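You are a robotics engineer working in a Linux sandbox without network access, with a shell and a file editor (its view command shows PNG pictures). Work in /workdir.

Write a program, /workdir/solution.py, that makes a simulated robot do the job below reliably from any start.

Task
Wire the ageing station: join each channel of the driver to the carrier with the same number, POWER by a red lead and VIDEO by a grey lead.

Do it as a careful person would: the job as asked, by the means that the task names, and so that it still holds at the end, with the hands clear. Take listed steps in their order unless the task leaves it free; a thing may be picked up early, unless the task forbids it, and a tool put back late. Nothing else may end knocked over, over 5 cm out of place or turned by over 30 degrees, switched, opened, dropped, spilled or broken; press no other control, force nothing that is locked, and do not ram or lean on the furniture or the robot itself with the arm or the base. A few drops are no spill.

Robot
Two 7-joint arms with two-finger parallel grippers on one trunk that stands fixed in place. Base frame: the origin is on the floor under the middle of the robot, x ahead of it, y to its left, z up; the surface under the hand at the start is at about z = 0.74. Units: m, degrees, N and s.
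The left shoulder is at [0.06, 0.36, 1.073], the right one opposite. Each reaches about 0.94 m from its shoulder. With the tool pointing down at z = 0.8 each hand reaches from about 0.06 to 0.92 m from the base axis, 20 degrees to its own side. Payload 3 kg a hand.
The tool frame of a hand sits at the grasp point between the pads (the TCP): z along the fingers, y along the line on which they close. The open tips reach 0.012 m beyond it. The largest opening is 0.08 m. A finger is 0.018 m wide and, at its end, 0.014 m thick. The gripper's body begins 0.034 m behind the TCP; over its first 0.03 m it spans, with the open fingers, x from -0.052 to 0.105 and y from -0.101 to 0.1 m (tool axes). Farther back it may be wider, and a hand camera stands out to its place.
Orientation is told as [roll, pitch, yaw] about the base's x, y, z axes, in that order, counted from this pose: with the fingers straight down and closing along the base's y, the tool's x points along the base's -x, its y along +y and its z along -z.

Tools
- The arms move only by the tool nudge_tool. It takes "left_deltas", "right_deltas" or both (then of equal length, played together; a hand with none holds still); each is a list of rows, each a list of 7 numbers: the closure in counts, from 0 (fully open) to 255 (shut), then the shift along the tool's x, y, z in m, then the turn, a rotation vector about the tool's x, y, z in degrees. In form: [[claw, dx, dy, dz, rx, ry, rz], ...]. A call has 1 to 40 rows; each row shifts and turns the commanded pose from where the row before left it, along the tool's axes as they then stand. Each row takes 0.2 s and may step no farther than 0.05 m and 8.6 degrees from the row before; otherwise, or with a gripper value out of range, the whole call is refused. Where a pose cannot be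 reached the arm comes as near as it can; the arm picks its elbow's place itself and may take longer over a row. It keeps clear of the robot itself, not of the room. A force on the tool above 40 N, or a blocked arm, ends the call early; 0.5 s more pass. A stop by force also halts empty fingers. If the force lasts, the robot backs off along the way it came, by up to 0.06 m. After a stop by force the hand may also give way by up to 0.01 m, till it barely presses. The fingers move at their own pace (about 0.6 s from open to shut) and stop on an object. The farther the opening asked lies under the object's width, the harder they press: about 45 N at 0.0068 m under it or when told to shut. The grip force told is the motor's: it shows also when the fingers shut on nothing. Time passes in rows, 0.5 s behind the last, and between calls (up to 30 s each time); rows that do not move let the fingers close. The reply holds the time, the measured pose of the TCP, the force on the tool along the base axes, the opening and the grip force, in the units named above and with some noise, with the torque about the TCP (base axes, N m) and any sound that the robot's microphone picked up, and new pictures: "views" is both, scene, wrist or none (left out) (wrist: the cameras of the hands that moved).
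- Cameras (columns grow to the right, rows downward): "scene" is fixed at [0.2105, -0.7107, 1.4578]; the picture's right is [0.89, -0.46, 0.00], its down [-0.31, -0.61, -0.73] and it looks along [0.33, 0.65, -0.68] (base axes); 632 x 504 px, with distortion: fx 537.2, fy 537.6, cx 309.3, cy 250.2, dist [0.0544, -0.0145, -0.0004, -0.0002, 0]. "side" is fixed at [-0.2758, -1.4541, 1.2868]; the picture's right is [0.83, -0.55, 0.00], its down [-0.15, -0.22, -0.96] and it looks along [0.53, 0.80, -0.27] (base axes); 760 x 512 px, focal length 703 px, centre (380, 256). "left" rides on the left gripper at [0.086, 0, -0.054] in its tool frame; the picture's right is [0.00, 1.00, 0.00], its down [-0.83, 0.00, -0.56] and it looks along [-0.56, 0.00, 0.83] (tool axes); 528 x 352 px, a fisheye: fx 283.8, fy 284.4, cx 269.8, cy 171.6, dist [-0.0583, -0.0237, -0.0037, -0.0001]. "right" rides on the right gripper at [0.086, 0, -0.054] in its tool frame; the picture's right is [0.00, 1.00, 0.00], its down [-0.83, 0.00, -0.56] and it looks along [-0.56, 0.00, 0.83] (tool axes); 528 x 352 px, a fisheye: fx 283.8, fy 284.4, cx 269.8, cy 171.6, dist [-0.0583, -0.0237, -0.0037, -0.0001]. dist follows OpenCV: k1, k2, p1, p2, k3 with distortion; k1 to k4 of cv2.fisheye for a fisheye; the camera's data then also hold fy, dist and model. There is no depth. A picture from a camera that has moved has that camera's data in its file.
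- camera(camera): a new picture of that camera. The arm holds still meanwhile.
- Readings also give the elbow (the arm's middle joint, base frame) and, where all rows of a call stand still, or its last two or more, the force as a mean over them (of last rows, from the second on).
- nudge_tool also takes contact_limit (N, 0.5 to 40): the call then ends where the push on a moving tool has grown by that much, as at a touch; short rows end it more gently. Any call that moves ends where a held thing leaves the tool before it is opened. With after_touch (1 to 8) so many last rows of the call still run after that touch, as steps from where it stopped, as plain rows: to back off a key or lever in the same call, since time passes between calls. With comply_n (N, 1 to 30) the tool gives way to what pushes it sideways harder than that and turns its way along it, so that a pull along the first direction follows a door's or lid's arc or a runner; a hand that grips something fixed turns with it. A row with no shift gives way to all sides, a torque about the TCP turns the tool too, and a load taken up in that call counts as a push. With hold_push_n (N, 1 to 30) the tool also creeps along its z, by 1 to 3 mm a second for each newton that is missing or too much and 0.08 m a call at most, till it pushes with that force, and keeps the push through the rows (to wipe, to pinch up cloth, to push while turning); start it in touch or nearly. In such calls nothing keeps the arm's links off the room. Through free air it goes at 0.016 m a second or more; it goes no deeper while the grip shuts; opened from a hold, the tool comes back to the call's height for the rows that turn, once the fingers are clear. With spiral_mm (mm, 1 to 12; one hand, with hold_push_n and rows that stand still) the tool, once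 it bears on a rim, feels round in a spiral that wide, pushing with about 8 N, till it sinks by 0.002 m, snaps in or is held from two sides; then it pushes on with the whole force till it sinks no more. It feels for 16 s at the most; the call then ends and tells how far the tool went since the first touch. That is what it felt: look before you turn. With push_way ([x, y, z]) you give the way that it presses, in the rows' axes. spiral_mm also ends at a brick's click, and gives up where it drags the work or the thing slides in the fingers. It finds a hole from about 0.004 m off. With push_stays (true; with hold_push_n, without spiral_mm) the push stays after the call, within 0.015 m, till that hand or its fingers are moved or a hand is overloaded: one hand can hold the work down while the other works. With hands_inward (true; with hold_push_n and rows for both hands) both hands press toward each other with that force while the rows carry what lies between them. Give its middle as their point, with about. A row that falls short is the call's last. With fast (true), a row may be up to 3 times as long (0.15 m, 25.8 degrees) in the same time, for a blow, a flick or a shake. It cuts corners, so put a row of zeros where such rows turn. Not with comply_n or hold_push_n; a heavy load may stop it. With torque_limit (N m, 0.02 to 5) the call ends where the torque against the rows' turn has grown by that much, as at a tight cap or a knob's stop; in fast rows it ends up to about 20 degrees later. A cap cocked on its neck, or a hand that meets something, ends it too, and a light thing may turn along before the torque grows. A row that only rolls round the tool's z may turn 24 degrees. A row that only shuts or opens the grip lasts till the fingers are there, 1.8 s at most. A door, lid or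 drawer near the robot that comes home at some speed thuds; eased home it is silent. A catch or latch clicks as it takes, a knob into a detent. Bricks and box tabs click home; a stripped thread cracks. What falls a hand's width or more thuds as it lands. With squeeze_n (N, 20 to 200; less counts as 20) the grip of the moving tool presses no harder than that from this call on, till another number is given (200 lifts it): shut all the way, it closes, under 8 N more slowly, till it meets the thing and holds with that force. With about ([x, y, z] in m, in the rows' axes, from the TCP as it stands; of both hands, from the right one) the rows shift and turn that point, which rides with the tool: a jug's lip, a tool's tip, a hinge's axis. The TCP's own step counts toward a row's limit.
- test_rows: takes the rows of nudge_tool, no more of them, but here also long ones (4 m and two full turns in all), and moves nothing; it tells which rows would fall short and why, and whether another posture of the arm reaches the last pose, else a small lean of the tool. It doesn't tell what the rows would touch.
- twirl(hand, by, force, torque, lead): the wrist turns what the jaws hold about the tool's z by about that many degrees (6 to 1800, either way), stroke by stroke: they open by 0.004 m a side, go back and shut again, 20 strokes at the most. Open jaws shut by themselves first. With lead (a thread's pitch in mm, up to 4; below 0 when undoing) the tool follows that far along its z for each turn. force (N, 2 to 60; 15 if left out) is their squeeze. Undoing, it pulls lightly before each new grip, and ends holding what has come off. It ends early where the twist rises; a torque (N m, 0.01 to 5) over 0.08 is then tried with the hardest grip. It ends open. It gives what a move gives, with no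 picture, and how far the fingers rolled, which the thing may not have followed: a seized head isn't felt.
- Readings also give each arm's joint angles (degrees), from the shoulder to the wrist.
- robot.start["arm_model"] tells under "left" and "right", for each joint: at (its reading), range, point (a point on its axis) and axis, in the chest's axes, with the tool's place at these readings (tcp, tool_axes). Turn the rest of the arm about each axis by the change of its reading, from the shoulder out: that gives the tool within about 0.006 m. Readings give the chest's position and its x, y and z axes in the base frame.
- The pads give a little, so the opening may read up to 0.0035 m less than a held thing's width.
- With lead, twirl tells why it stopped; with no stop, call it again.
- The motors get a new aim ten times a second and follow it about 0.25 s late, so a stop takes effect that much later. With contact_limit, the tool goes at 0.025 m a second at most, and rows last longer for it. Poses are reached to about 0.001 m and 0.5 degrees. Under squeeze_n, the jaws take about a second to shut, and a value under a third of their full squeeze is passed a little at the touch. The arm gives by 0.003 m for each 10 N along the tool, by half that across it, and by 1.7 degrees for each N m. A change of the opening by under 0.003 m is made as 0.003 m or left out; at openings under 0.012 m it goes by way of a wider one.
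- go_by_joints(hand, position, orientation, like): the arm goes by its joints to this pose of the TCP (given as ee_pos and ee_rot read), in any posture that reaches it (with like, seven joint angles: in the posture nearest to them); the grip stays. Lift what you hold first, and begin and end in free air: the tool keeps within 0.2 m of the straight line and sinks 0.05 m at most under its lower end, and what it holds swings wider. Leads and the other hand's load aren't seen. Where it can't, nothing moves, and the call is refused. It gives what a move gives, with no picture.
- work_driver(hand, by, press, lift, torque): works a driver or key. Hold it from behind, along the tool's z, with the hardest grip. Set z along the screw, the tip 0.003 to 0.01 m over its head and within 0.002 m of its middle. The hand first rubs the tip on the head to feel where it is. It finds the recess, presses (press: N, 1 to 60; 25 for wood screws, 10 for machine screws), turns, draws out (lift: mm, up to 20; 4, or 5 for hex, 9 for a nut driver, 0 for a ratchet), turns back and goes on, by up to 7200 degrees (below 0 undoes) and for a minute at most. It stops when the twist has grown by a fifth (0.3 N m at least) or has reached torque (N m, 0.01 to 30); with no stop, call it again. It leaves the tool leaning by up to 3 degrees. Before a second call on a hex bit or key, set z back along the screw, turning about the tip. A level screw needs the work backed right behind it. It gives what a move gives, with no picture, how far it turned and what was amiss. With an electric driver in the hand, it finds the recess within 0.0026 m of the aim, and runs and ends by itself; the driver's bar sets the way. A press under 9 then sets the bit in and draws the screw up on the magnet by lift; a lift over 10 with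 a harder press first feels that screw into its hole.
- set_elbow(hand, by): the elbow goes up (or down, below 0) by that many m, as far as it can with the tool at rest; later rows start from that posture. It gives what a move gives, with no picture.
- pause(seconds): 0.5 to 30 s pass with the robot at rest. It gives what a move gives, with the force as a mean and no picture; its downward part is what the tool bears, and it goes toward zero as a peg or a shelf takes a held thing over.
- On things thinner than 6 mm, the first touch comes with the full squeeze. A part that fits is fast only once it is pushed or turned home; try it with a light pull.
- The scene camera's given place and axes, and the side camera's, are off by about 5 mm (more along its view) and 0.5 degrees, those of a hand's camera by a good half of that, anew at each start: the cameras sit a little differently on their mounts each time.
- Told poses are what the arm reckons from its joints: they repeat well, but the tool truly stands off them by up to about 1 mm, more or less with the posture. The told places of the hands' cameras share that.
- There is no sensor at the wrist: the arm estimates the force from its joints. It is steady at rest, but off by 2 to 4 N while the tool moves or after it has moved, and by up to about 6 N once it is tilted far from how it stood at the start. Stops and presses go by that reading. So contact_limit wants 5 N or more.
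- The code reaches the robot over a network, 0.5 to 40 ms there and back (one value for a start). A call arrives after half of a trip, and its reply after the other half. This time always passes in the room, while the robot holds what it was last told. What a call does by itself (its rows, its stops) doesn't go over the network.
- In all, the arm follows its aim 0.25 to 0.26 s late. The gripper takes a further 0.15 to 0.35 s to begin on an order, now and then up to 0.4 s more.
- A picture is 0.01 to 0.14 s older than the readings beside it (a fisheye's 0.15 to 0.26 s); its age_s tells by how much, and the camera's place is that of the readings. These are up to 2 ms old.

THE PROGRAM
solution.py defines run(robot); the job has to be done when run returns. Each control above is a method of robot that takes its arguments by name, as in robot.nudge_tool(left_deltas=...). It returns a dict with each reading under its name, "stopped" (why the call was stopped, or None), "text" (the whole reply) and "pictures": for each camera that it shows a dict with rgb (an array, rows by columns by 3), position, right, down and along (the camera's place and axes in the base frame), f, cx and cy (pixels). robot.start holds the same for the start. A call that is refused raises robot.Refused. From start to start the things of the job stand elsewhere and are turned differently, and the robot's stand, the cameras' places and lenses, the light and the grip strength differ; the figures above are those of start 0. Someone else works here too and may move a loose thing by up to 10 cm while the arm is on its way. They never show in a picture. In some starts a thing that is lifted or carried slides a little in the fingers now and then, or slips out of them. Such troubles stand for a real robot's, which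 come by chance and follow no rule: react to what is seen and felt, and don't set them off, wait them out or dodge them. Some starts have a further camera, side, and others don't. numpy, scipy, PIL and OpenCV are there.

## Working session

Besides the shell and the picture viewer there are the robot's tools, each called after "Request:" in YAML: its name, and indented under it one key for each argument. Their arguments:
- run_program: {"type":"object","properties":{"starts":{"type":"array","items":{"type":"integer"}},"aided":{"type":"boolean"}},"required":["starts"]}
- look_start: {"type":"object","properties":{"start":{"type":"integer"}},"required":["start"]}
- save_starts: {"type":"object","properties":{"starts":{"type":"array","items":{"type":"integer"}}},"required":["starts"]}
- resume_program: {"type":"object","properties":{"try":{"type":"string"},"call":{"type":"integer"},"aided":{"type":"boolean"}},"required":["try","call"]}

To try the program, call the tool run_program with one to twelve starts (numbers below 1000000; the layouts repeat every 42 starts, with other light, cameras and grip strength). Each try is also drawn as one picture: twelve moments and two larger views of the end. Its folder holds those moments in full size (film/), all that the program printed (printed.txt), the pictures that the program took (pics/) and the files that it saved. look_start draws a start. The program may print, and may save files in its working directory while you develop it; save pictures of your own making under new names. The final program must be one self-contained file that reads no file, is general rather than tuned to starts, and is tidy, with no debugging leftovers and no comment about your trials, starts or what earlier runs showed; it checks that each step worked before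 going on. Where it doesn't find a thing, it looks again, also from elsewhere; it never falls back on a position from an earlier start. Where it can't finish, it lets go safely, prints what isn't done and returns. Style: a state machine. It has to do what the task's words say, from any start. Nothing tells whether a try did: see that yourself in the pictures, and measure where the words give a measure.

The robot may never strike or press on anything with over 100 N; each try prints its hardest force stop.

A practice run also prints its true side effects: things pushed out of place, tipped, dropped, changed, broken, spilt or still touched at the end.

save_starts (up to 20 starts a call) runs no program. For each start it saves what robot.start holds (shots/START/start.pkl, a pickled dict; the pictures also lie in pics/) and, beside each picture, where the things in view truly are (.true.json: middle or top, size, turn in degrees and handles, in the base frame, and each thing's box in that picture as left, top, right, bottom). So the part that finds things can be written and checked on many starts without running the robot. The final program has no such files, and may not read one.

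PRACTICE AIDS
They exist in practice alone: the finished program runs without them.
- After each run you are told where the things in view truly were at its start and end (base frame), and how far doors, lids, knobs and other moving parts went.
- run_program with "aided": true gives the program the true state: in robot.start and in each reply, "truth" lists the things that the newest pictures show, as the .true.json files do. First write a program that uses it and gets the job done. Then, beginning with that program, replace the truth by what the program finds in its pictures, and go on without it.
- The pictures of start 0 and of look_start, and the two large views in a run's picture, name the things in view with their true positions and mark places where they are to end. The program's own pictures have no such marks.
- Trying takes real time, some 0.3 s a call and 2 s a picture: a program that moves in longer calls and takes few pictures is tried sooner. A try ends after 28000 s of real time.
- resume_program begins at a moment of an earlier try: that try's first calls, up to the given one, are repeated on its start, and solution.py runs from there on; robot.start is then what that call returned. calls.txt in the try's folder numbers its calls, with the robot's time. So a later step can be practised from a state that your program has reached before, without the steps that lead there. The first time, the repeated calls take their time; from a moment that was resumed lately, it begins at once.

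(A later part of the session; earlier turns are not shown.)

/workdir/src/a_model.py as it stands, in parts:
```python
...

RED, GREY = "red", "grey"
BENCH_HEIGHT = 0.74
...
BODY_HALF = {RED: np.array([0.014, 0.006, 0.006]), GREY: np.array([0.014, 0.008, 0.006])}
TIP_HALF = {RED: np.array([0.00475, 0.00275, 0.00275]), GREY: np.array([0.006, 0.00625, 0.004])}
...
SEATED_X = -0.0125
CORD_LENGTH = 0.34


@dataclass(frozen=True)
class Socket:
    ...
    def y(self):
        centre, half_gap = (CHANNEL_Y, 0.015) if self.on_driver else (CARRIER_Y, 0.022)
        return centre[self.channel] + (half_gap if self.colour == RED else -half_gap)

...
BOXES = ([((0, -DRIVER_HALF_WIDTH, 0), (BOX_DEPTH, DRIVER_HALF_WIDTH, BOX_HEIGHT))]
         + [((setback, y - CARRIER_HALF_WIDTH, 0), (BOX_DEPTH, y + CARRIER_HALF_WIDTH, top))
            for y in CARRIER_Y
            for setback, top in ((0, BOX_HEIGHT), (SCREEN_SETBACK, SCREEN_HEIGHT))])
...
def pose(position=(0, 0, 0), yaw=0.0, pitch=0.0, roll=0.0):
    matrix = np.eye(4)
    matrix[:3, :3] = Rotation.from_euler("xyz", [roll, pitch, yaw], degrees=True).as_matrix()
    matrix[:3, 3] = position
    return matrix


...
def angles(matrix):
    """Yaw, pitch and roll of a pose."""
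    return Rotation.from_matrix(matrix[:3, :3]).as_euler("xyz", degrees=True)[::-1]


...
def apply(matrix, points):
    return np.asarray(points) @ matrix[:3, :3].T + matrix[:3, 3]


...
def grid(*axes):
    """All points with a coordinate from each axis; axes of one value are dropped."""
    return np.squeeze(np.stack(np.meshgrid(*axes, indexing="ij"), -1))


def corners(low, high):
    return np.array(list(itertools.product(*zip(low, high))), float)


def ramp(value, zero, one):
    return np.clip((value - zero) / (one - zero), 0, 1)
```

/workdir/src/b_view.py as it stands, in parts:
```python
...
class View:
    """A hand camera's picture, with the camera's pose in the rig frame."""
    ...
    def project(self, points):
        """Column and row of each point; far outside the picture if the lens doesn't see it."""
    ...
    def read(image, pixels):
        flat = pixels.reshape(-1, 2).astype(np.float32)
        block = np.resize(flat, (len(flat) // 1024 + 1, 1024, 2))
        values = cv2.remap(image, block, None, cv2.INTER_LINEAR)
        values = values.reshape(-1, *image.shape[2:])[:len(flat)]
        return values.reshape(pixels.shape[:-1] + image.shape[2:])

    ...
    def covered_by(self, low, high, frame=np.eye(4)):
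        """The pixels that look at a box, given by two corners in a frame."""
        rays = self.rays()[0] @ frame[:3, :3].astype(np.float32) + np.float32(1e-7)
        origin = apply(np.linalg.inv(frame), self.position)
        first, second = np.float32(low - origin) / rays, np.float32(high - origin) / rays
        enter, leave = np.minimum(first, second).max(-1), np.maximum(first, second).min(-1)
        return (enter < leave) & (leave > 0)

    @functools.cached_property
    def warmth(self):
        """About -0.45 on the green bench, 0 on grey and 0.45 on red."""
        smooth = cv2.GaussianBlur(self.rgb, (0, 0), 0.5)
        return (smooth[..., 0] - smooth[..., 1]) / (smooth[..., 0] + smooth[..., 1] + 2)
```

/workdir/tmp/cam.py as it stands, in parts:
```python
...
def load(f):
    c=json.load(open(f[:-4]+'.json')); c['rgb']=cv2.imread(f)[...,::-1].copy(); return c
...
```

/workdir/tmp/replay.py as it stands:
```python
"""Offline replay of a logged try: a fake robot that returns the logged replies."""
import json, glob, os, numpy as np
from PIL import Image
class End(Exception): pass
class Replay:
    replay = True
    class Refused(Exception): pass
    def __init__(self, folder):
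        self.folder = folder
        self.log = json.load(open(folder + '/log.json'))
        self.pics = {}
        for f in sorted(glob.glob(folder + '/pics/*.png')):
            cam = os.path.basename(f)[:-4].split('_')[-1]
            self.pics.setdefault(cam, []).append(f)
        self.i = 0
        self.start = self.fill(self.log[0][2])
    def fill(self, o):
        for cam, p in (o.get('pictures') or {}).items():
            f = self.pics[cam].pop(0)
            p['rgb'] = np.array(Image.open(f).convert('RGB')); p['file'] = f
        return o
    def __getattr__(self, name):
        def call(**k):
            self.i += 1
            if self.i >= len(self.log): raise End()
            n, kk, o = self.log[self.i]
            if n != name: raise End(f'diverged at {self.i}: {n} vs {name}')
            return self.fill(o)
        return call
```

View /workdir/tmp/m.png

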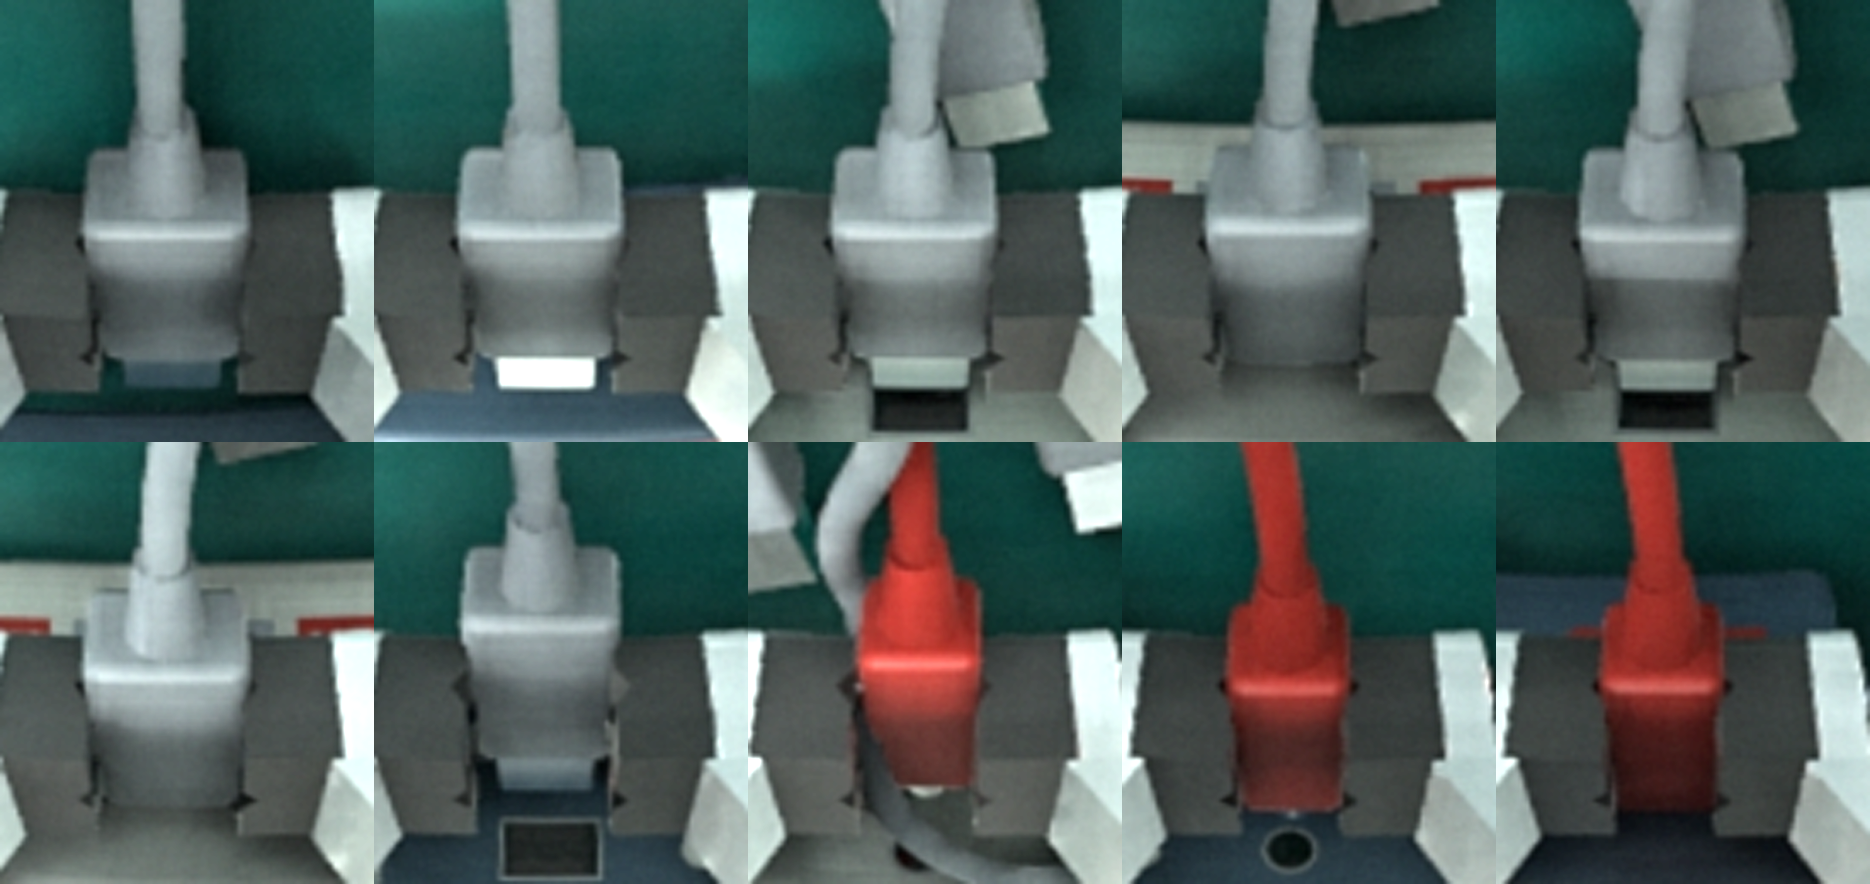

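```bash
cd /workdir; cat > tmp/getviews.py <<'E'
import sys,glob,pickle; sys.path.insert(0,'tmp')
from replay import *
src=''.join(open(f).read() for f in sorted(glob.glob('src/[a-d]_*.py')))+'import time\n'+open('tmp/t1.py').read()
out={}
for f in sorted(glob.glob('runs/01[12]_*')):
    ns={'__name__':'__main__'}; exec(src,ns); ns['print']=lambda *a,**k:None
    vs=[]; old=ns['survey_views']
    def sv(h,y):
        r=old(h,y); vs.extend((h.name,v) for v in r if v); return r
    ns['survey_views']=sv
    ns['run'](Replay(f))
    out[int(f.split('start')[1])]=[dict(v.__dict__,hand=n,rgb=v.rgb.astype(np.uint8)) for n,v in vs]
    print(f,len(vs),[round(float(np.median(v.warmth[20:150,150:400])),2) for n,v in vs])
pickle.dump(out,open('tmp/views.pkl','wb'))
E
python3 tmp/getviews.py
```

```text
runs/011_start11 16 [-0.45, -0.5, -0.51, -0.45, -0.43, -0.44, -0.45, -0.47, -0.41, -0.38, -0.41, -0.39, -0.46, -0.41, -0.41, -0.45]
runs/012_start0 16 [-0.39, -0.37, -0.38, -0.4, -0.35, -0.37, -0.39, -0.42, -0.37, -0.36, -0.37, -0.4, -0.43, -0.36, -0.37, -0.41]
runs/012_start25 16 [-0.42, -0.44, -0.45, -0.41, -0.4, -0.41, -0.41, -0.43, -0.42, -0.44, -0.44, -0.44, -0.47, -0.42, -0.42, -0.44]
runs/012_start3 16 [-0.41, -0.45, -0.46, -0.45, -0.4, -0.4, -0.41, -0.43, -0.39, -0.37, -0.4, -0.42, -0.46, -0.39, -0.38, -0.44]
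runs/012_start36 16 [-0.37, -0.36, -0.34, -0.37, -0.33, -0.35, -0.37, -0.38, -0.37, -0.35, -0.4, -0.39, -0.45, -0.4, -0.37, -0.41]
runs/012_start38 16 [-0.41, -0.39, -0.39, -0.38, -0.35, -0.37, -0.42, -0.42, -0.39, -0.34, -0.36, -0.38, -0.44, -0.37, -0.39, -0.41]
runs/012_start39 16 [-0.42, -0.37, -0.41, -0.39, -0.38, -0.4, -0.4, -0.42, -0.41, -0.39, -0.38, -0.42, -0.46, -0.41, -0.39, -0.45]
```

```bash
cd /workdir; cat > src/e_survey.py <<'E'


# ---------------------------------------------------------------- finding plugs and cords

def disc(radius):
    return cv2.getStructuringElement(cv2.MORPH_ELLIPSE, (2 * radius + 1, 2 * radius + 1))


def colour_layers(view):
    """For each pixel, how surely it shows red, shows grey, is clear of red and is clear of grey."""
    blocked = ~view.rays()[1] | view.covered_by_gripper()
    for low, high in BOXES:
        blocked |= view.covered_by(np.subtract(low, 0.002), np.add(high, 0.002))
    red = ramp(view.warmth, 0.05, 0.3)
    solid = ramp(view.warmth, -0.28, -0.08)
    floor = cv2.morphologyEx(np.uint8((solid > 0.5) | blocked), cv2.MORPH_OPEN, disc(24))
    floor = (cv2.dilate(floor, disc(2)) > 0) & ndimage.binary_dilation(floor & ~blocked, disc(2))
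    fringe = cv2.dilate(red, disc(2))
    grey = np.minimum(solid, 1 - fringe) * ~floor
    layers = [red, grey, np.where(floor, 1 - fringe, 1 - solid), (1 - solid) * ~floor]
    return np.dstack(layers).astype(np.float32) * ~blocked[..., None]


def miss_distance(origins, rays, centre, half):
    """How far each ray passes from a box; below 0 where it goes through."""
    moment = np.cross(origins - centre, rays)
    size = abs(rays)
    width = size[:, [1, 2, 0]] * half[[2, 0, 1]] + size[:, [2, 0, 1]] * half[[1, 2, 0]]
    return ((abs(moment) - width) / np.sqrt(1.0001 - rays ** 2)).max(1)


@dataclass(eq=False)
class Plug:
    colour: str
    pose: np.ndarray
    match: float = 0.0

    @property
    def position(self):
        return self.pose[:3, 3]

    @property
    def parts(self):
        """Middle and half size of the body, the boot, the root of the cord and the tip."""
        body, tip = BODY_HALF[self.colour], TIP_HALF[self.colour]
        return [((0, 0, 0), body), ((-0.019, 0, 0), np.array([0.005, 0.003, 0.003])),
                ((-0.027, 0, 0), np.array([0.003, 0.002, 0.002])), ((body[0] + tip[0], 0, 0), tip)]

    def misses(self, origins, rays):
        local = (origins - self.position) @ self.pose[:3, :3], rays @ self.pose[:3, :3]
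        return np.array([miss_distance(*local, *part) for part in self.parts])


class Survey:
    """What several views together tell about the leads."""

    def __init__(self, views):
        self.views = views
        self.layers = [colour_layers(view) for view in views]

    def occupancy(self, points, layers=None):
        """How surely each point is in something red, and in something grey: two views must show
        that colour there, and none may see through it."""
        shown, clear = 0, 0
        for view, layer in zip(self.views, layers or self.layers):
            sample = view.sample(layer, points)
            shown, clear = shown + sample[..., :2], np.maximum(clear, sample[..., 2:])
        return np.clip(np.minimum(shown - 1, 1 - clear), 0, 1)

    def plugs(self, low, high):
        """The loose plugs between two values of y."""
        xs, ys = np.arange(-0.32, 0.14, CELL), np.arange(low - 0.03, high + 0.03, CELL)
        levels = np.arange(0.003, 0.025, 0.003)
        solid = self.occupancy(grid(xs, ys, levels))
        columns = np.minimum(solid[:, :, :-2], solid[:, :, 2:])
        found = []
        for index, colour in enumerate(COLOURS):
            footprint = np.ascontiguousarray(columns[..., index].max(-1))
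            headings = np.arange(0, 180, 10)
            fits = np.array([cv2.filter2D(footprint, -1, body_pattern(colour, heading))
                             for heading in headings])
            best = fits.max(0)
            for row, column in np.argwhere((best > 0.45) & (best == cv2.dilate(best, disc(5)))):
                filled = columns[row, column, :, index]
                z = levels[1:][np.argmax(filled >= 0.8 * filled.max())]
                heading = headings[fits[:, row, column].argmax()]
                found.append(max((self.fit(Plug(colour, pose((xs[row], ys[column], z), heading + flip)))
                                  for flip in (0, 180)), key=lambda plug: plug.match))
                found[-1].coarse = best[row, column]
        return found

    def fit(self, guess):
        """The plug's pose that best explains its outline in all views."""
        index = COLOURS.index(guess.colour)
        pixels = []
        for view, layer in zip(self.views, self.layers):
            rays, layer = view.rays()[0].reshape(-1, 3), layer.reshape(-1, 4)
            sight = guess.position - view.position
            distance = np.linalg.norm(sight)
            near = np.flatnonzero(rays @ np.float32(sight) > np.sqrt(distance ** 2 - 0.036 ** 2))
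            near = near[guess.misses(view.position, rays[near]).min(0) < 0.006]
            near = near[layer[near, index] + layer[near, index + 2] > 0.5]
            each = np.tile([*view.position, 1.2 * distance / view.focal[0]], (len(near), 1))
            pixels.append(np.column_stack([each, rays[near], 1 - layer[near, index + 2]]))
        origins, blur, rays, seen = np.split(np.vstack(pixels), [3, 4, 7], axis=1)
        blur, seen = blur[:, 0], seen[:, 0]
        spread = np.array([0.003, 0.003, 0.003, 8, 8, 8])

        def moved(values):
            return Plug(guess.colour, guess.pose @ pose(*np.split(values * spread, [3])[:1], *(values * spread)[3:]))

        def outline(values):
            cover = ramp(moved(values).misses(origins, rays), blur, -blur)
            return np.clip(seen, cover[:3].max(0), cover.max(0)) , cover[0]

        def errors(values):
            return np.append(outline(values)[0] - seen, values)

        values = optimize.least_squares(errors, np.zeros(6), diff_step=None, max_nfev=15).x
        plug = moved(values)
        model, body = outline(values)
        plug.match = 1 - (np.sum(np.maximum(model - seen, 0)) + 0.3 * np.sum(np.maximum(seen - model, 0))) / (body.sum() + 1)
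        return plug


@functools.lru_cache(maxsize=None)
def body_pattern(colour, heading):
    """Weights that sum to 1 over a plug's body and to -0.6 over a ring around it."""
    steps = np.arange(-22, 23) * CELL
    local = abs(apply(pose(yaw=-heading), grid(steps, steps, [0]))[..., :2])
    outside = (local - BODY_HALF[colour][:2]).max(-1)
    body, ring = ramp(outside, 0.0005, -0.0005), ramp(abs(outside - 0.003), 0.0025, 0.0015)
    return np.float32(body / body.sum() - 0.6 * ring / ring.sum())
E
python3 - <<'E'
p='/workdir/src/a_model.py'
s=open(p).read()
s=s.replace('RED, GREY = "red", "grey"','COLOURS = RED, GREY = "red", "grey"')
s=s.replace('CORD_LENGTH = 0.34\n','CORD_LENGTH = 0.34\nCELL = 0.001\n')
open(p,'w').write(s)
p='/workdir/src/b_view.py'
s=open(p).read()
s=s.replace('''    @functools.cached_property
    def warmth''','''    def covered_by_gripper(self):
        covered = self.covered_by(np.array([-0.02, -0.11, -0.1]), np.array([0.02, 0.11, -0.031]), self.tool)
        for side in (1, -1):
            for (near, far), (top, bottom) in (((-0.003, 0.017), (-0.008, 0.015)), ((0.002, 0.03), (-0.04, -0.004))):
                inner, outer = sorted(side * (self.opening / 2 + np.array([near, far])))
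                covered |= self.covered_by(np.array([-0.013, inner, top]), np.array([0.013, outer, bottom]), self.tool)
        return covered

    @functools.cached_property
    def warmth''')
open(p,'w').write(s)
E
cat > tmp/dev.py <<'E'
import sys,glob,pickle,time,json; sys.path.insert(0,'/workdir/tmp')
exec(''.join(open(f).read() for f in sorted(glob.glob('/workdir/src/[a-y]_*.py'))))
np.set_printoptions(precision=4,suppress=True,linewidth=200)
def load_views(start):
    out=[]
    for d in pickle.load(open('/workdir/tmp/views.pkl','rb'))[start]:
        v=View.__new__(View); v.__dict__.update(d); v.rgb=v.rgb.astype(np.float32); v.__dict__.pop('warmth',None); out.append(v)
    return out
def draw_plug(im,view,plug,s=1,col=(255,255,0)):
    for c,h in plug.parts[::3]:
        P=view.project(apply(plug.pose,corners(np.subtract(c,h),np.add(c,h))))
        P=((P+0.5)*s-0.5)
        if P.min()<-100: continue
        for i in range(8):
            for b in (1,2,4):
                if not i&b: cv2.line(im,tuple((P[i]*16).astype(int)),tuple((P[i|b]*16).astype(int)),col,1,cv2.LINE_AA,4)
def save(im,f='/workdir/tmp/m.png'): cv2.imwrite(f,np.clip(im,0,255).astype(np.uint8)[...,::-1])
E
cat > tmp/s.py <<'E'
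exec(open('/workdir/tmp/dev.py').read())
vs=load_views(11)[:4]
t=time.time(); S=Survey(vs); print(time.time()-t)
t=time.time(); ps=S.plugs(-0.1,0.35); print(time.time()-t)
for p in ps: print(p.colour,p.position,angles(p.pose).round(0),round(p.match,2),round(p.coarse,2))
rows=[]
for v,l in zip(vs,S.layers):
    a=cv2.resize(v.rgb*1.5,None,fx=2,fy=2).clip(0,255).astype(np.uint8)
    for p in ps: draw_plug(a,v,p,2)
    b=np.dstack([l[...,0]+l[...,1],l[...,1]+0.4*l[...,3],l[...,1]+0.4*l[...,2]])*255
    rows.append(np.hstack([a,cv2.resize(b,None,fx=2,fy=2)]))
save(np.vstack([rows[1],rows[3]]))
E
python3 tmp/s.py
```

```text
1.612886667251587
12.731751918792725
red [-0.2003 -0.1359  0.0114] [-7. -9. -3.] 0.94 0.74
red [-0.193  -0.0958 -0.0033] [ -7. -18.  11.] 0.8 0.76
red [-0.1882 -0.0954  0.0014] [-10.  -8.  13.] 0.87 0.82
red [-0.185   0.3522  0.0102] [14. -7.  7.] 0.87 0.74
red [-0.1812  0.3557  0.0074] [19. -0. -3.] 0.94 0.75
red [-0.1702  0.31    0.009 ] [16. -6.  2.] 0.89 0.71
red [-0.167   0.3124  0.0071] [19. -0. -4.] 0.95 0.75
red [-0.1406  0.0948  0.0071] [-5. -2.  3.] 0.94 0.89
red [-0.1364  0.1385  0.0089] [12.  3. -8.] 0.95 0.9
red [-0.0924 -0.0171  0.0069] [19. -6.  7.] 0.95 0.84
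red [-0.0801 -0.0611  0.0073] [20. -6. -2.] 0.92 0.71
red [-0.0786 -0.0609  0.0068] [20. -6.  2.] 0.94 0.76
grey [-0.1635  0.2406  0.0083] [23. -5. -6.] 0.87 0.84
grey [-0.1489  0.1992  0.0077] [19. -3. 10.] 0.89 0.85
grey [-0.1048 -0.1304  0.0077] [-31.  -6.   1.] 0.86 0.79
grey [-0.0726  0.0669  0.0071] [-11.  -2.  -2.] 0.89 0.85
grey [-0.0585  0.1111  0.0077] [-13.  -3.  -8.] 0.88 0.83
```

View /workdir/tmp/m.png

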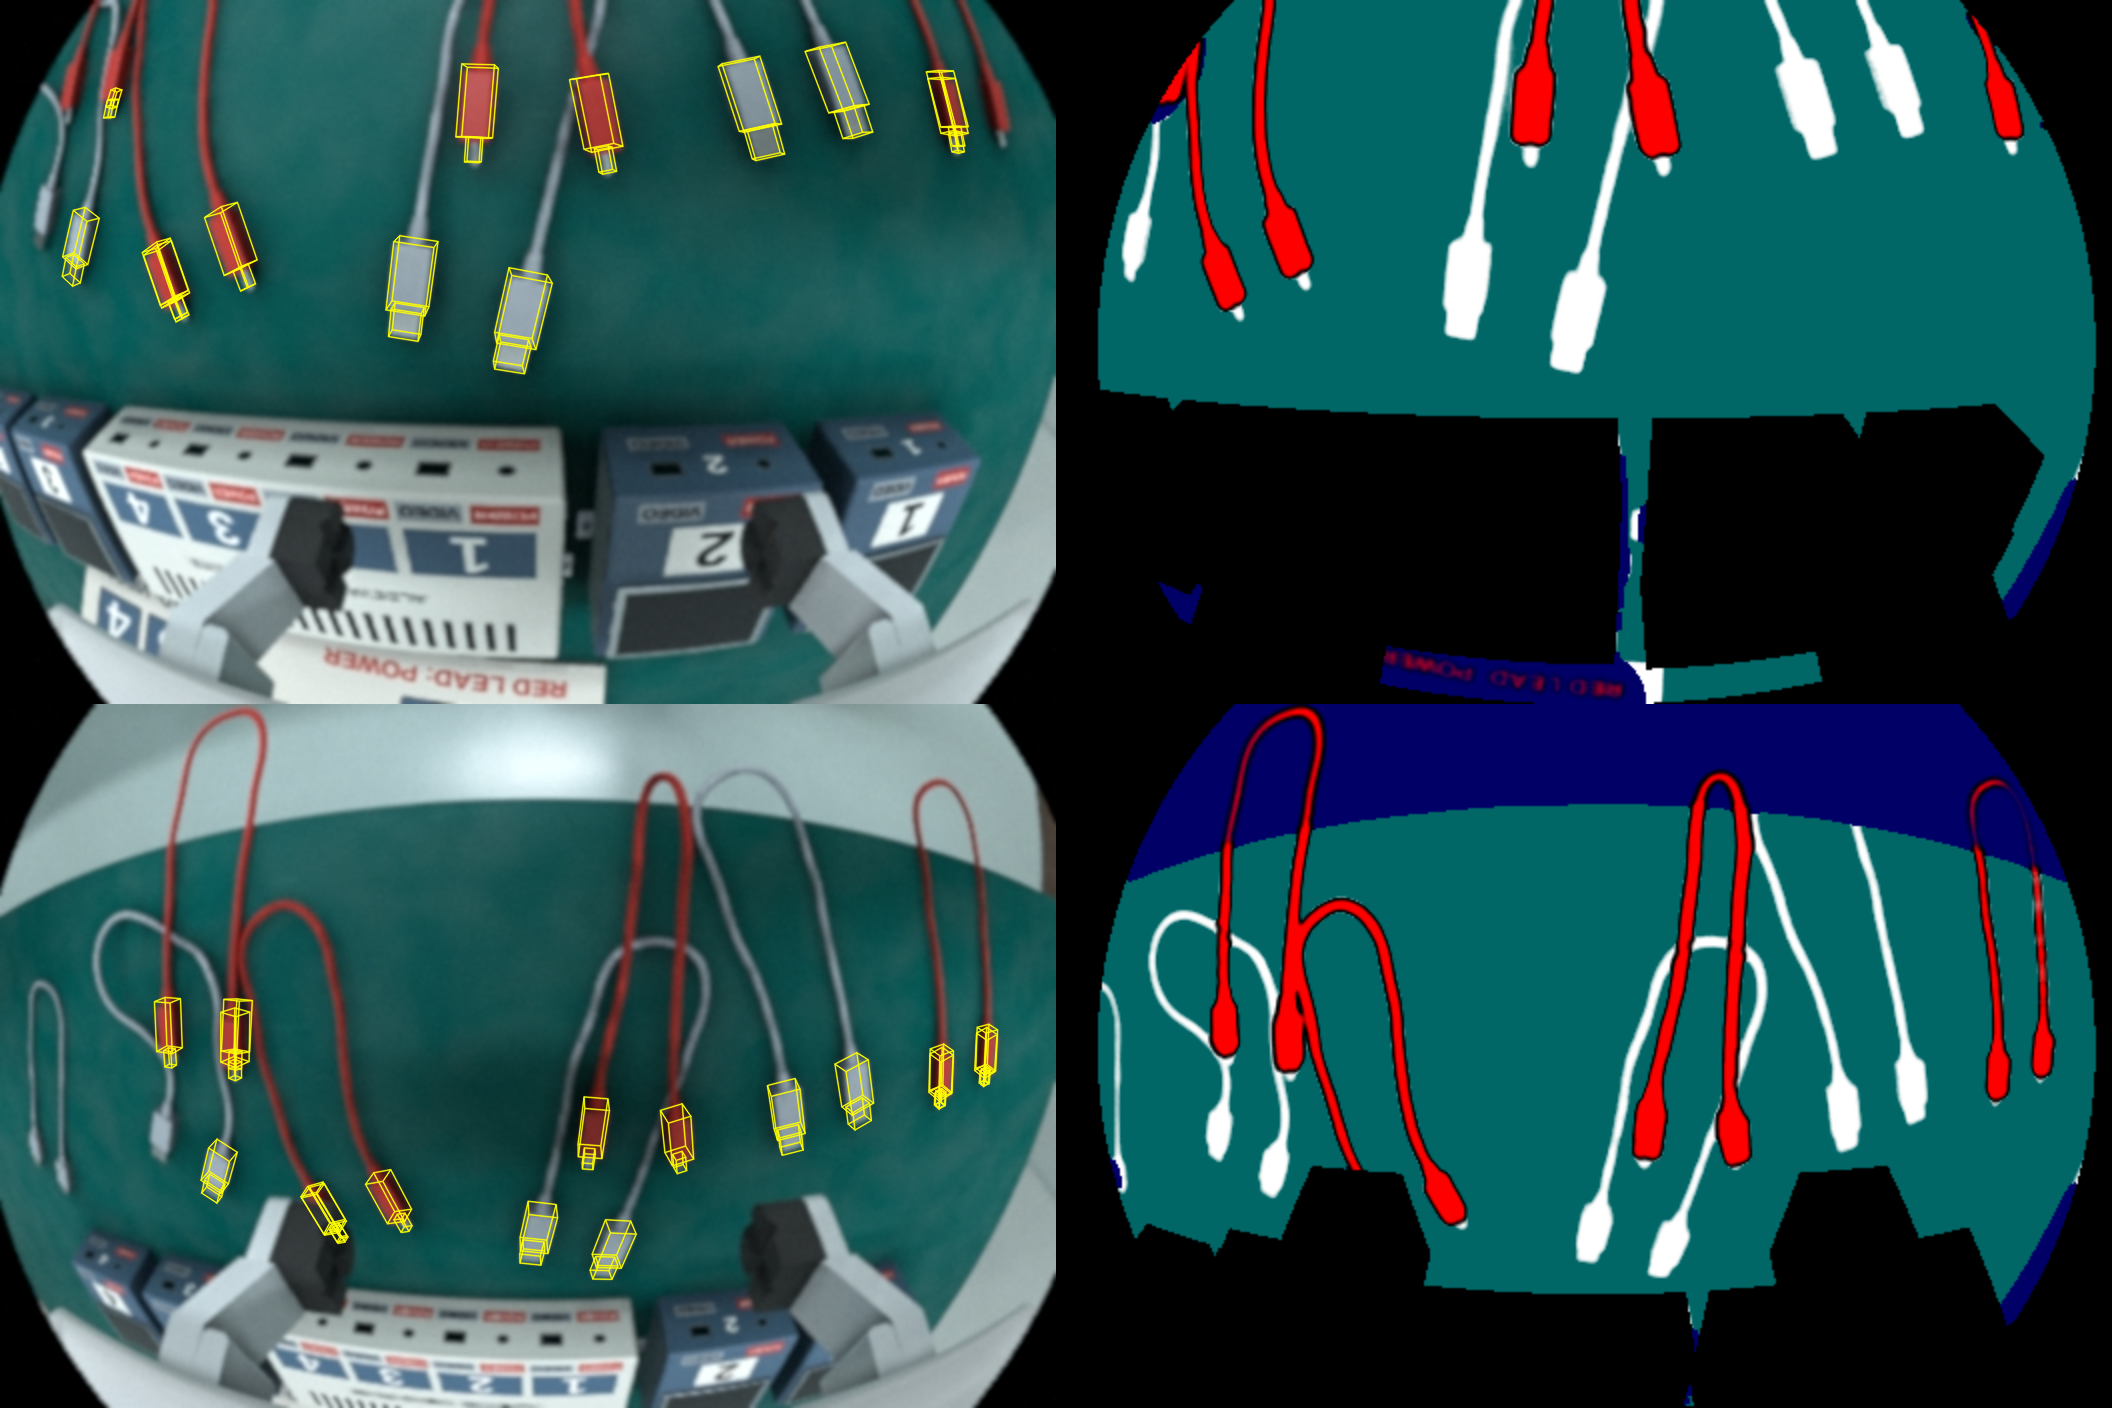

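```bash
cd /workdir; cut -c1-170 runs/007_start0/printed.txt | head -50; cut -c1-170 runs/008_start0/printed.txt | tail -32
```

```text
right t 2.8 cmd [ 0.56 -0.27  0.88] err mm [-0.3  0.   0.4] rot [0.2, -25.1, 80.0] F [-0.3 -0.8 -0.2] w 0.0799 g 0.0 None 
left t 4.5 cmd [0.5897 0.1253 0.82  ] err mm [-0.1  0.  -0.2] rot [-0.1, 0.1, -5.1] F [ 0.2 -1.2  0.3] w 0.0281 g 0.1 None 
left t 5.4 cmd [0.5897 0.1253 0.765 ] err mm [0.7 0.1 0.5] rot [-0.1, 0.0, -5.0] F [-0.2 -0.1  1.7] w 0.0281 g 0.0 None 
left t 6.5 cmd [0.5897 0.1253 0.7535] err mm [ 0.4 -0.3  0.3] rot [-0.1, 0.0, -5.0] F [-0.7 -0.6  0.9] w 0.0281 g 0.0 None 
left t 8.7 cmd [0.5897 0.1253 0.7535] err mm [ 0.3 -0.2  0.3] rot [-0.1, 0.0, -5.0] F [-0.7 -0.6  1. ] w 0.0151 g 44.9 None 
left t 11.0 cmd [0.5897 0.1253 0.8   ] err mm [-0.3  0.4 -0.3] rot [-0.1, 0.1, -5.0] F [ 1.2 -1.  -0.8] w 0.0151 g 44.8 None 
[([0.596, 0.171, 0.746], -95.0, 90, [0.016, 0.012, 0.051], [0.74, 0.752]), ([0.592, 0.125, 0.792], -95.0, 90, [0.016, 0.012, 0.051], [0.786, 0.798])]
left t 14.6 cmd [ 0.602 -0.055  0.8  ] err mm [ 0.4 -0.3  0.3] rot [0.2, 0.0, 0.0] F [-1.1 -0.8  0.2] w 0.0151 g 45.5 None 
left t 15.3 cmd [ 0.606  -0.055   0.7815] err mm [ 0.6 -0.1  0.5] rot [0.2, 0.0, -0.1] F [-1.2 -0.7  1.6] w 0.0151 g 45.2 None 
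[([0.6, 0.164, 0.746], -51.0, 90, [0.016, 0.012, 0.051], [0.74, 0.752]), ([0.609, -0.055, 0.774], -90.0, 90, [0.016, 0.012, 0.051], [0.768, 0.78])]
left t 18.3 cmd [ 0.612  -0.055   0.7815] err mm [ 0.4 -0.2  0.5] rot [0.2, 0.0, -0.1] F [-1.2 -0.3  0.1] w 0.0151 g 44.3 None 
left t 19.0 cmd [ 0.6135 -0.055   0.7815] err mm [0.1 0.3 0.3] rot [0.2, 0.0, -0.1] F [-1.  -1.2 -0.2] w 0.0151 g 44.8 None 
left t 19.7 cmd [ 0.615  -0.055   0.7815] err mm [-0.5 -0.3  0. ] rot [0.2, 0.0, -0.1] F [-1.4 -1.  -0.4] w 0.0151 g 45.4 None 
left t 20.4 cmd [ 0.6165 -0.055   0.7815] err mm [-0.3  0.1  0.5] rot [0.2, 0.0, 0.0] F [-3.3 -0.8  2.2] w 0.0151 g 45.1 None 
left t 21.3 cmd [ 0.618  -0.055   0.7815] err mm [ 0.1 -0.3  1.1] rot [0.2, -0.1, -0.1] F [-3.5 -1.2  2.5] w 0.0151 g 45.0 None 
left t 22.0 cmd [ 0.6195 -0.055   0.7815] err mm [-1.  -0.3  1. ] rot [0.2, -0.1, -0.1] F [-5.3 -1.1  3.3] w 0.0151 g 45.0 None 
left t 22.7 cmd [ 0.621  -0.055   0.7815] err mm [-1.8 -0.2  1.2] rot [0.2, 0.0, -0.1] F [-7.9  0.8  4.1] w 0.0151 g 44.7 None 
left t 23.4 cmd [ 0.6225 -0.055   0.7815] err mm [-1.1 -0.2  1.2] rot [0.2, 0.0, -0.1] F [-6.3  0.6  3.7] w 0.0151 g 44.9 None 
left t 24.1 cmd [ 0.624  -0.055   0.7815] err mm [-2.1 -0.3  1.3] rot [0.2, 0.1, -0.1] F [-10.2   1.8   4.7] w 0.0151 g 45.5 None 
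left t 24.9 cmd [ 0.6255 -0.055   0.7815] err mm [-3.7 -0.4  1.2] rot [0.2, 0.1, -0.1] F [-11.2   2.1   4.8] w 0.0151 g 44.8 None 
left t 25.6 cmd [ 0.627  -0.055   0.7815] err mm [-4.7 -0.3  1.2] rot [0.2, 0.2, -0.1] F [-14.2   2.6   5.6] w 0.0151 g 44.7 None 
left t 26.3 cmd [ 0.6285 -0.055   0.7815] err mm [-5.3 -0.2  1.4] rot [0.2, 0.3, -0.1] F [-17.6   4.4   6.7] w 0.0151 g 44.7 None 
left t 27.0 cmd [ 0.63   -0.055   0.7815] err mm [-6.4 -0.3  1.5] rot [0.1, 0.4, 0.0] F [-19.5   5.6   7.1] w 0.0151 g 44.7 None 
left t 27.7 cmd [ 0.6315 -0.055   0.7815] err mm [-6.3 -0.4  1.3] rot [0.1, 0.5, -0.1] F [-19.    4.2   7.2] w 0.0151 g 45.2 None 
left t 28.4 cmd [ 0.633  -0.055   0.7815] err mm [-5.8 -0.2  1.3] rot [0.1, 0.5, -0.1] F [-18.1   4.7   7.8] w 0.0151 g 44.6 None 
left t 29.1 cmd [ 0.6345 -0.055   0.7815] err mm [-6.5 -0.1  1.6] rot [0.1, 0.5, -0.1] F [-20.    4.6   8.2] w 0.0151 g 45.3 None 
time: 29.1
left_ee_pos: [0.628, -0.0551, 0.7831]
left_ee_rot: [0.1, 0.5, -0.1]
left_wrist_force: [-20.0, 4.6, 8.2]
left_ft_torque: [0.0, 0.08, 0.01]
left_gripper_width: 0.0151
left_finger_force: 45.3
left_joint angles: [31.1, 50.1, 6.0, 86.8, -6.4, 44.0, 39.5]
left_elbow: [0.308, 0.2, 1.2131]
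right_ee_pos: [0.5594, -0.27, 0.8805]
right_ee_rot: [0.2, -25.0, 79.7]
right_wrist_force: [-1.6, -0.8, 0.5]
right_ft_torque: [-0.18, -0.16, 0.0]
right_gripper_width: 0.0799
right_finger_force: 0.0
right_joint angles: [4.5, 11.3, 2.3, 137.2, 46.8, 33.2, -113.2]
right_elbow: [0.2021, -0.345, 1.3669]
left joints allow a turn about the tool's z of: [270.0, -100.0]
chest position: [-0.0005, 0.0001, 1.0731]
chest axes: [[1.0, 0.0, 0.0006], [0.0, 1.0, -0.0001], [-0.0006, 0.0001, 1.0]]
[([0.599, 0.164, 0.746], -54.0, 90, [0.016, 0.012, 0.051], [0.74, 0.752]), ([0.63, -0.055, 0.775], -90.0, 92, [0.016, 0.012, 0.051], [0.768, 0.782])]
left t 32.3 cmd [ 0.6295 -0.055   0.7815] err mm [-1.5 -0.1  1.6] rot [0.1, 0.4, -0.1] F [-6.8  1.7  4.2] w 0.0151 g 45.4 None 
left t 33.9 cmd [ 0.6295 -0.055   0.7815] err mm [-1.5  0.   1.6] rot [0.1, 0.6, -0.1] F [-0.3 -0.3  1.2] w 0.0211 g 0.1 None 
left t 34.8 cmd [ 0.6295 -0.055   0.8415] err mm [-0.2  0.5 -0.7] rot [-0.1, 0.2, -0.1] F [-0.6  0.9 -0.1] w 0.0211 g 0.1 None 
left t 107.5 cmd [0.5271 0.08   0.7535] err mm [-0.2 -0.5 -0.7] rot [0.2, 0.0, 47.2] F [-1.2 -0.9  0.5] w 0.0262 g 0.2  
left t 108.6 cmd [0.5271 0.08   0.7535] err mm [-0.2 -0.4 -0.4] rot [0.2, 0.0, 47.2] F [-1.1 -0.8  1.9] w 0.0111 g 44.8  
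left t 109.9 cmd [0.5271 0.08   0.82  ] err mm [-0.6 -0.6 -0.1] rot [0.2, 0.0, 47.2] F [-1.4 -1.1 -0.2] w 0.0111 g 44.5  
left t 111.6 cmd [0.602  0.1447 0.82  ] err mm [-0.4 -0.9 -0.2] rot [0.3, 0.3, 0.5] F [-1.3 -0.8  1.2] w 0.0111 g 45.1  
left t 112.4 cmd [0.606  0.1447 0.7825] err mm [-0.8 -0.6  0. ] rot [0.2, 0.2, 0.1] F [-0.1 -0.3  0.9] w 0.0111 g 45.4  
left t 114.2 cmd [0.616  0.1447 0.7825] err mm [-0.9  0.2 -0.4] rot [0.3, 0.3, 0.1] F [-1.4 -0.9  0.1] w 0.0111 g 44.9  
left t 114.9 cmd [0.6175 0.1447 0.7825] err mm [-0.6 -0.1 -0.4] rot [0.3, 0.3, 0.0] F [-0.5 -0.1 -1.4] w 0.0111 g 44.8  
left t 115.6 cmd [0.619  0.1447 0.7825] err mm [-1.  -0.6  0.6] rot [0.3, 0.2, 0.0] F [-3.6 -1.4  3.1] w 0.0111 g 45.2  
left t 116.3 cmd [0.6205 0.1447 0.7825] err mm [-1.4 -0.7  0.6] rot [0.3, 0.2, 0.0] F [-5.6 -0.5  3.2] w 0.0111 g 44.6  
left t 117.0 cmd [0.622  0.1447 0.7825] err mm [-2.  -0.7  0.8] rot [0.3, 0.3, 0.1] F [-7.9  0.3  4.4] w 0.0111 g 44.9  
left t 117.8 cmd [0.6235 0.1447 0.7825] err mm [-2.7 -0.6  0.5] rot [0.3, 0.3, 0.0] F [-8.7 -1.4  4.7] w 0.0111 g 44.6  
left t 118.5 cmd [0.625  0.1447 0.7825] err mm [-3.4 -0.8  0.7] rot [0.3, 0.3, 0.0] F [-10.5  -0.1   5.4] w 0.0111 g 45.0  
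left t 119.2 cmd [0.6265 0.1447 0.7825] err mm [-4.  -0.9  0.7] rot [0.4, 0.4, 0.1] F [-12.8   0.    6.4] w 0.0111 g 44.7  
left t 119.9 cmd [0.628  0.1447 0.7825] err mm [-3.6 -0.8  0.8] rot [0.3, 0.4, 0.0] F [-10.9  -1.1   5.7] w 0.0111 g 44.9  
left t 120.6 cmd [0.6295 0.1447 0.7825] err mm [-4.  -0.8  0.6] rot [0.4, 0.4, 0.0] F [-10.6  -0.6   5.8] w 0.0111 g 45.1  ['heard: snap']
left t 121.3 cmd [0.631  0.1447 0.7825] err mm [-4.5 -0.8  0.5] rot [0.4, 0.5, 0.0] F [-12.8  -1.3   6.7] w 0.0111 g 44.8  
left t 122.0 cmd [0.6325 0.1447 0.7825] err mm [-6.  -0.9  0.5] rot [0.4, 0.5, 0.1] F [-18.3   0.3   8.2] w 0.0111 g 44.6  
left t 122.8 cmd [0.634  0.1447 0.7825] err mm [-7.5 -0.9  0.5] rot [0.4, 0.6, 0.0] F [-22.3   0.    9.3] w 0.0111 g 44.4  
left t 123.5 cmd [0.6355 0.1447 0.7825] err mm [-8.9 -0.9  0.4] rot [0.5, 0.6, 0.0] F [-25.3   1.5  10.5] w 0.0111 g 45.7  
left t 124.2 cmd [0.637  0.1447 0.7825] err mm [-10.4  -0.9   0.4] rot [0.5, 0.9, 0.0] F [-32.    2.8  11.9] w 0.0111 g 45.1  
left t 124.9 cmd [0.6385 0.1447 0.7825] err mm [-11.8  -0.9   0.4] rot [0.6, 1.1, -0.1] F [-35.9   2.5  13.3] w 0.0111 g 44.6  
[([0.612, 0.319, 0.746], -106.0, 90, [0.74, 0.752]), ([0.599, 0.275, 0.746], -106.0, 90, [0.74, 0.752]), ([0.629, 0.144, 0.776], -90.0, 90, [0.77, 0.782]), ([0.612, -0.01
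left t 126.9 cmd [0.6267 0.1447 0.7825] err mm [-0.2 -0.9  0.1] rot [0.3, 0.3, 0.0] F [-1.3 -1.   2. ] w 0.0111 g 45.1  
left t 127.7 cmd [0.6257 0.1447 0.7825] err mm [ 0.8 -0.8  0.1] rot [0.3, 0.2, 0.0] F [ 1.3 -1.9  1.5] w 0.0111 g 44.6  
left t 128.4 cmd [0.6247 0.1447 0.7825] err mm [ 1.8 -0.8  0. ] rot [0.2, 0.1, 0.0] F [ 3.9 -3.1  0.3] w 0.0111 g 44.6  
left t 129.1 cmd [0.6237 0.1447 0.7825] err mm [ 2.7 -0.8  0. ] rot [0.2, 0.0, 0.0] F [ 7.5 -3.  -0.8] w 0.0111 g 45.2  
left t 130.0 cmd [0.6264 0.1447 0.7825] err mm [ 0.  -0.8  0.1] rot [0.2, 0.1, 0.0] F [ 1.3 -2.   1.5] w 0.0111 g 45.1  
left t 131.2 cmd [0.6264 0.1467 0.7825] err mm [-1.  -0.3 -0.9] rot [0.2, 0.1, 0.0] F [-1.2 -1.2 -0.6] w 0.017 g 0.5  
left t 132.5 cmd [0.6264 0.1467 0.7825] err mm [-0.9 -0.3 -0.6] rot [0.2, 0.1, 0.0] F [-1.  -1.1 -0.5] w 0.017 g 0.3  
left t 134.7 cmd [0.6264 0.1467 0.8425] err mm [-0.5 -0.4 -0.3] rot [0.3, 0.1, 0.0] F [-1.1  0.1  0.7] w 0.017 g 0.1  
[([0.612, 0.319, 0.746], -106.0, 90, [0.74, 0.752]), ([0.599, 0.275, 0.746], -106.0, 90, [0.74, 0.752]), ([0.629, 0.144, 0.776], -91.0, 90, [0.77, 0.782]), ([0.612, -0.01
left t 137.2 cmd [0.55 0.05 0.92] err mm [ 0.3 -1.1 -0.3] rot [0.3, 0.0, 0.1] F [-0.8 -0.8 -0.4] w 0.017 g 0.1  
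```

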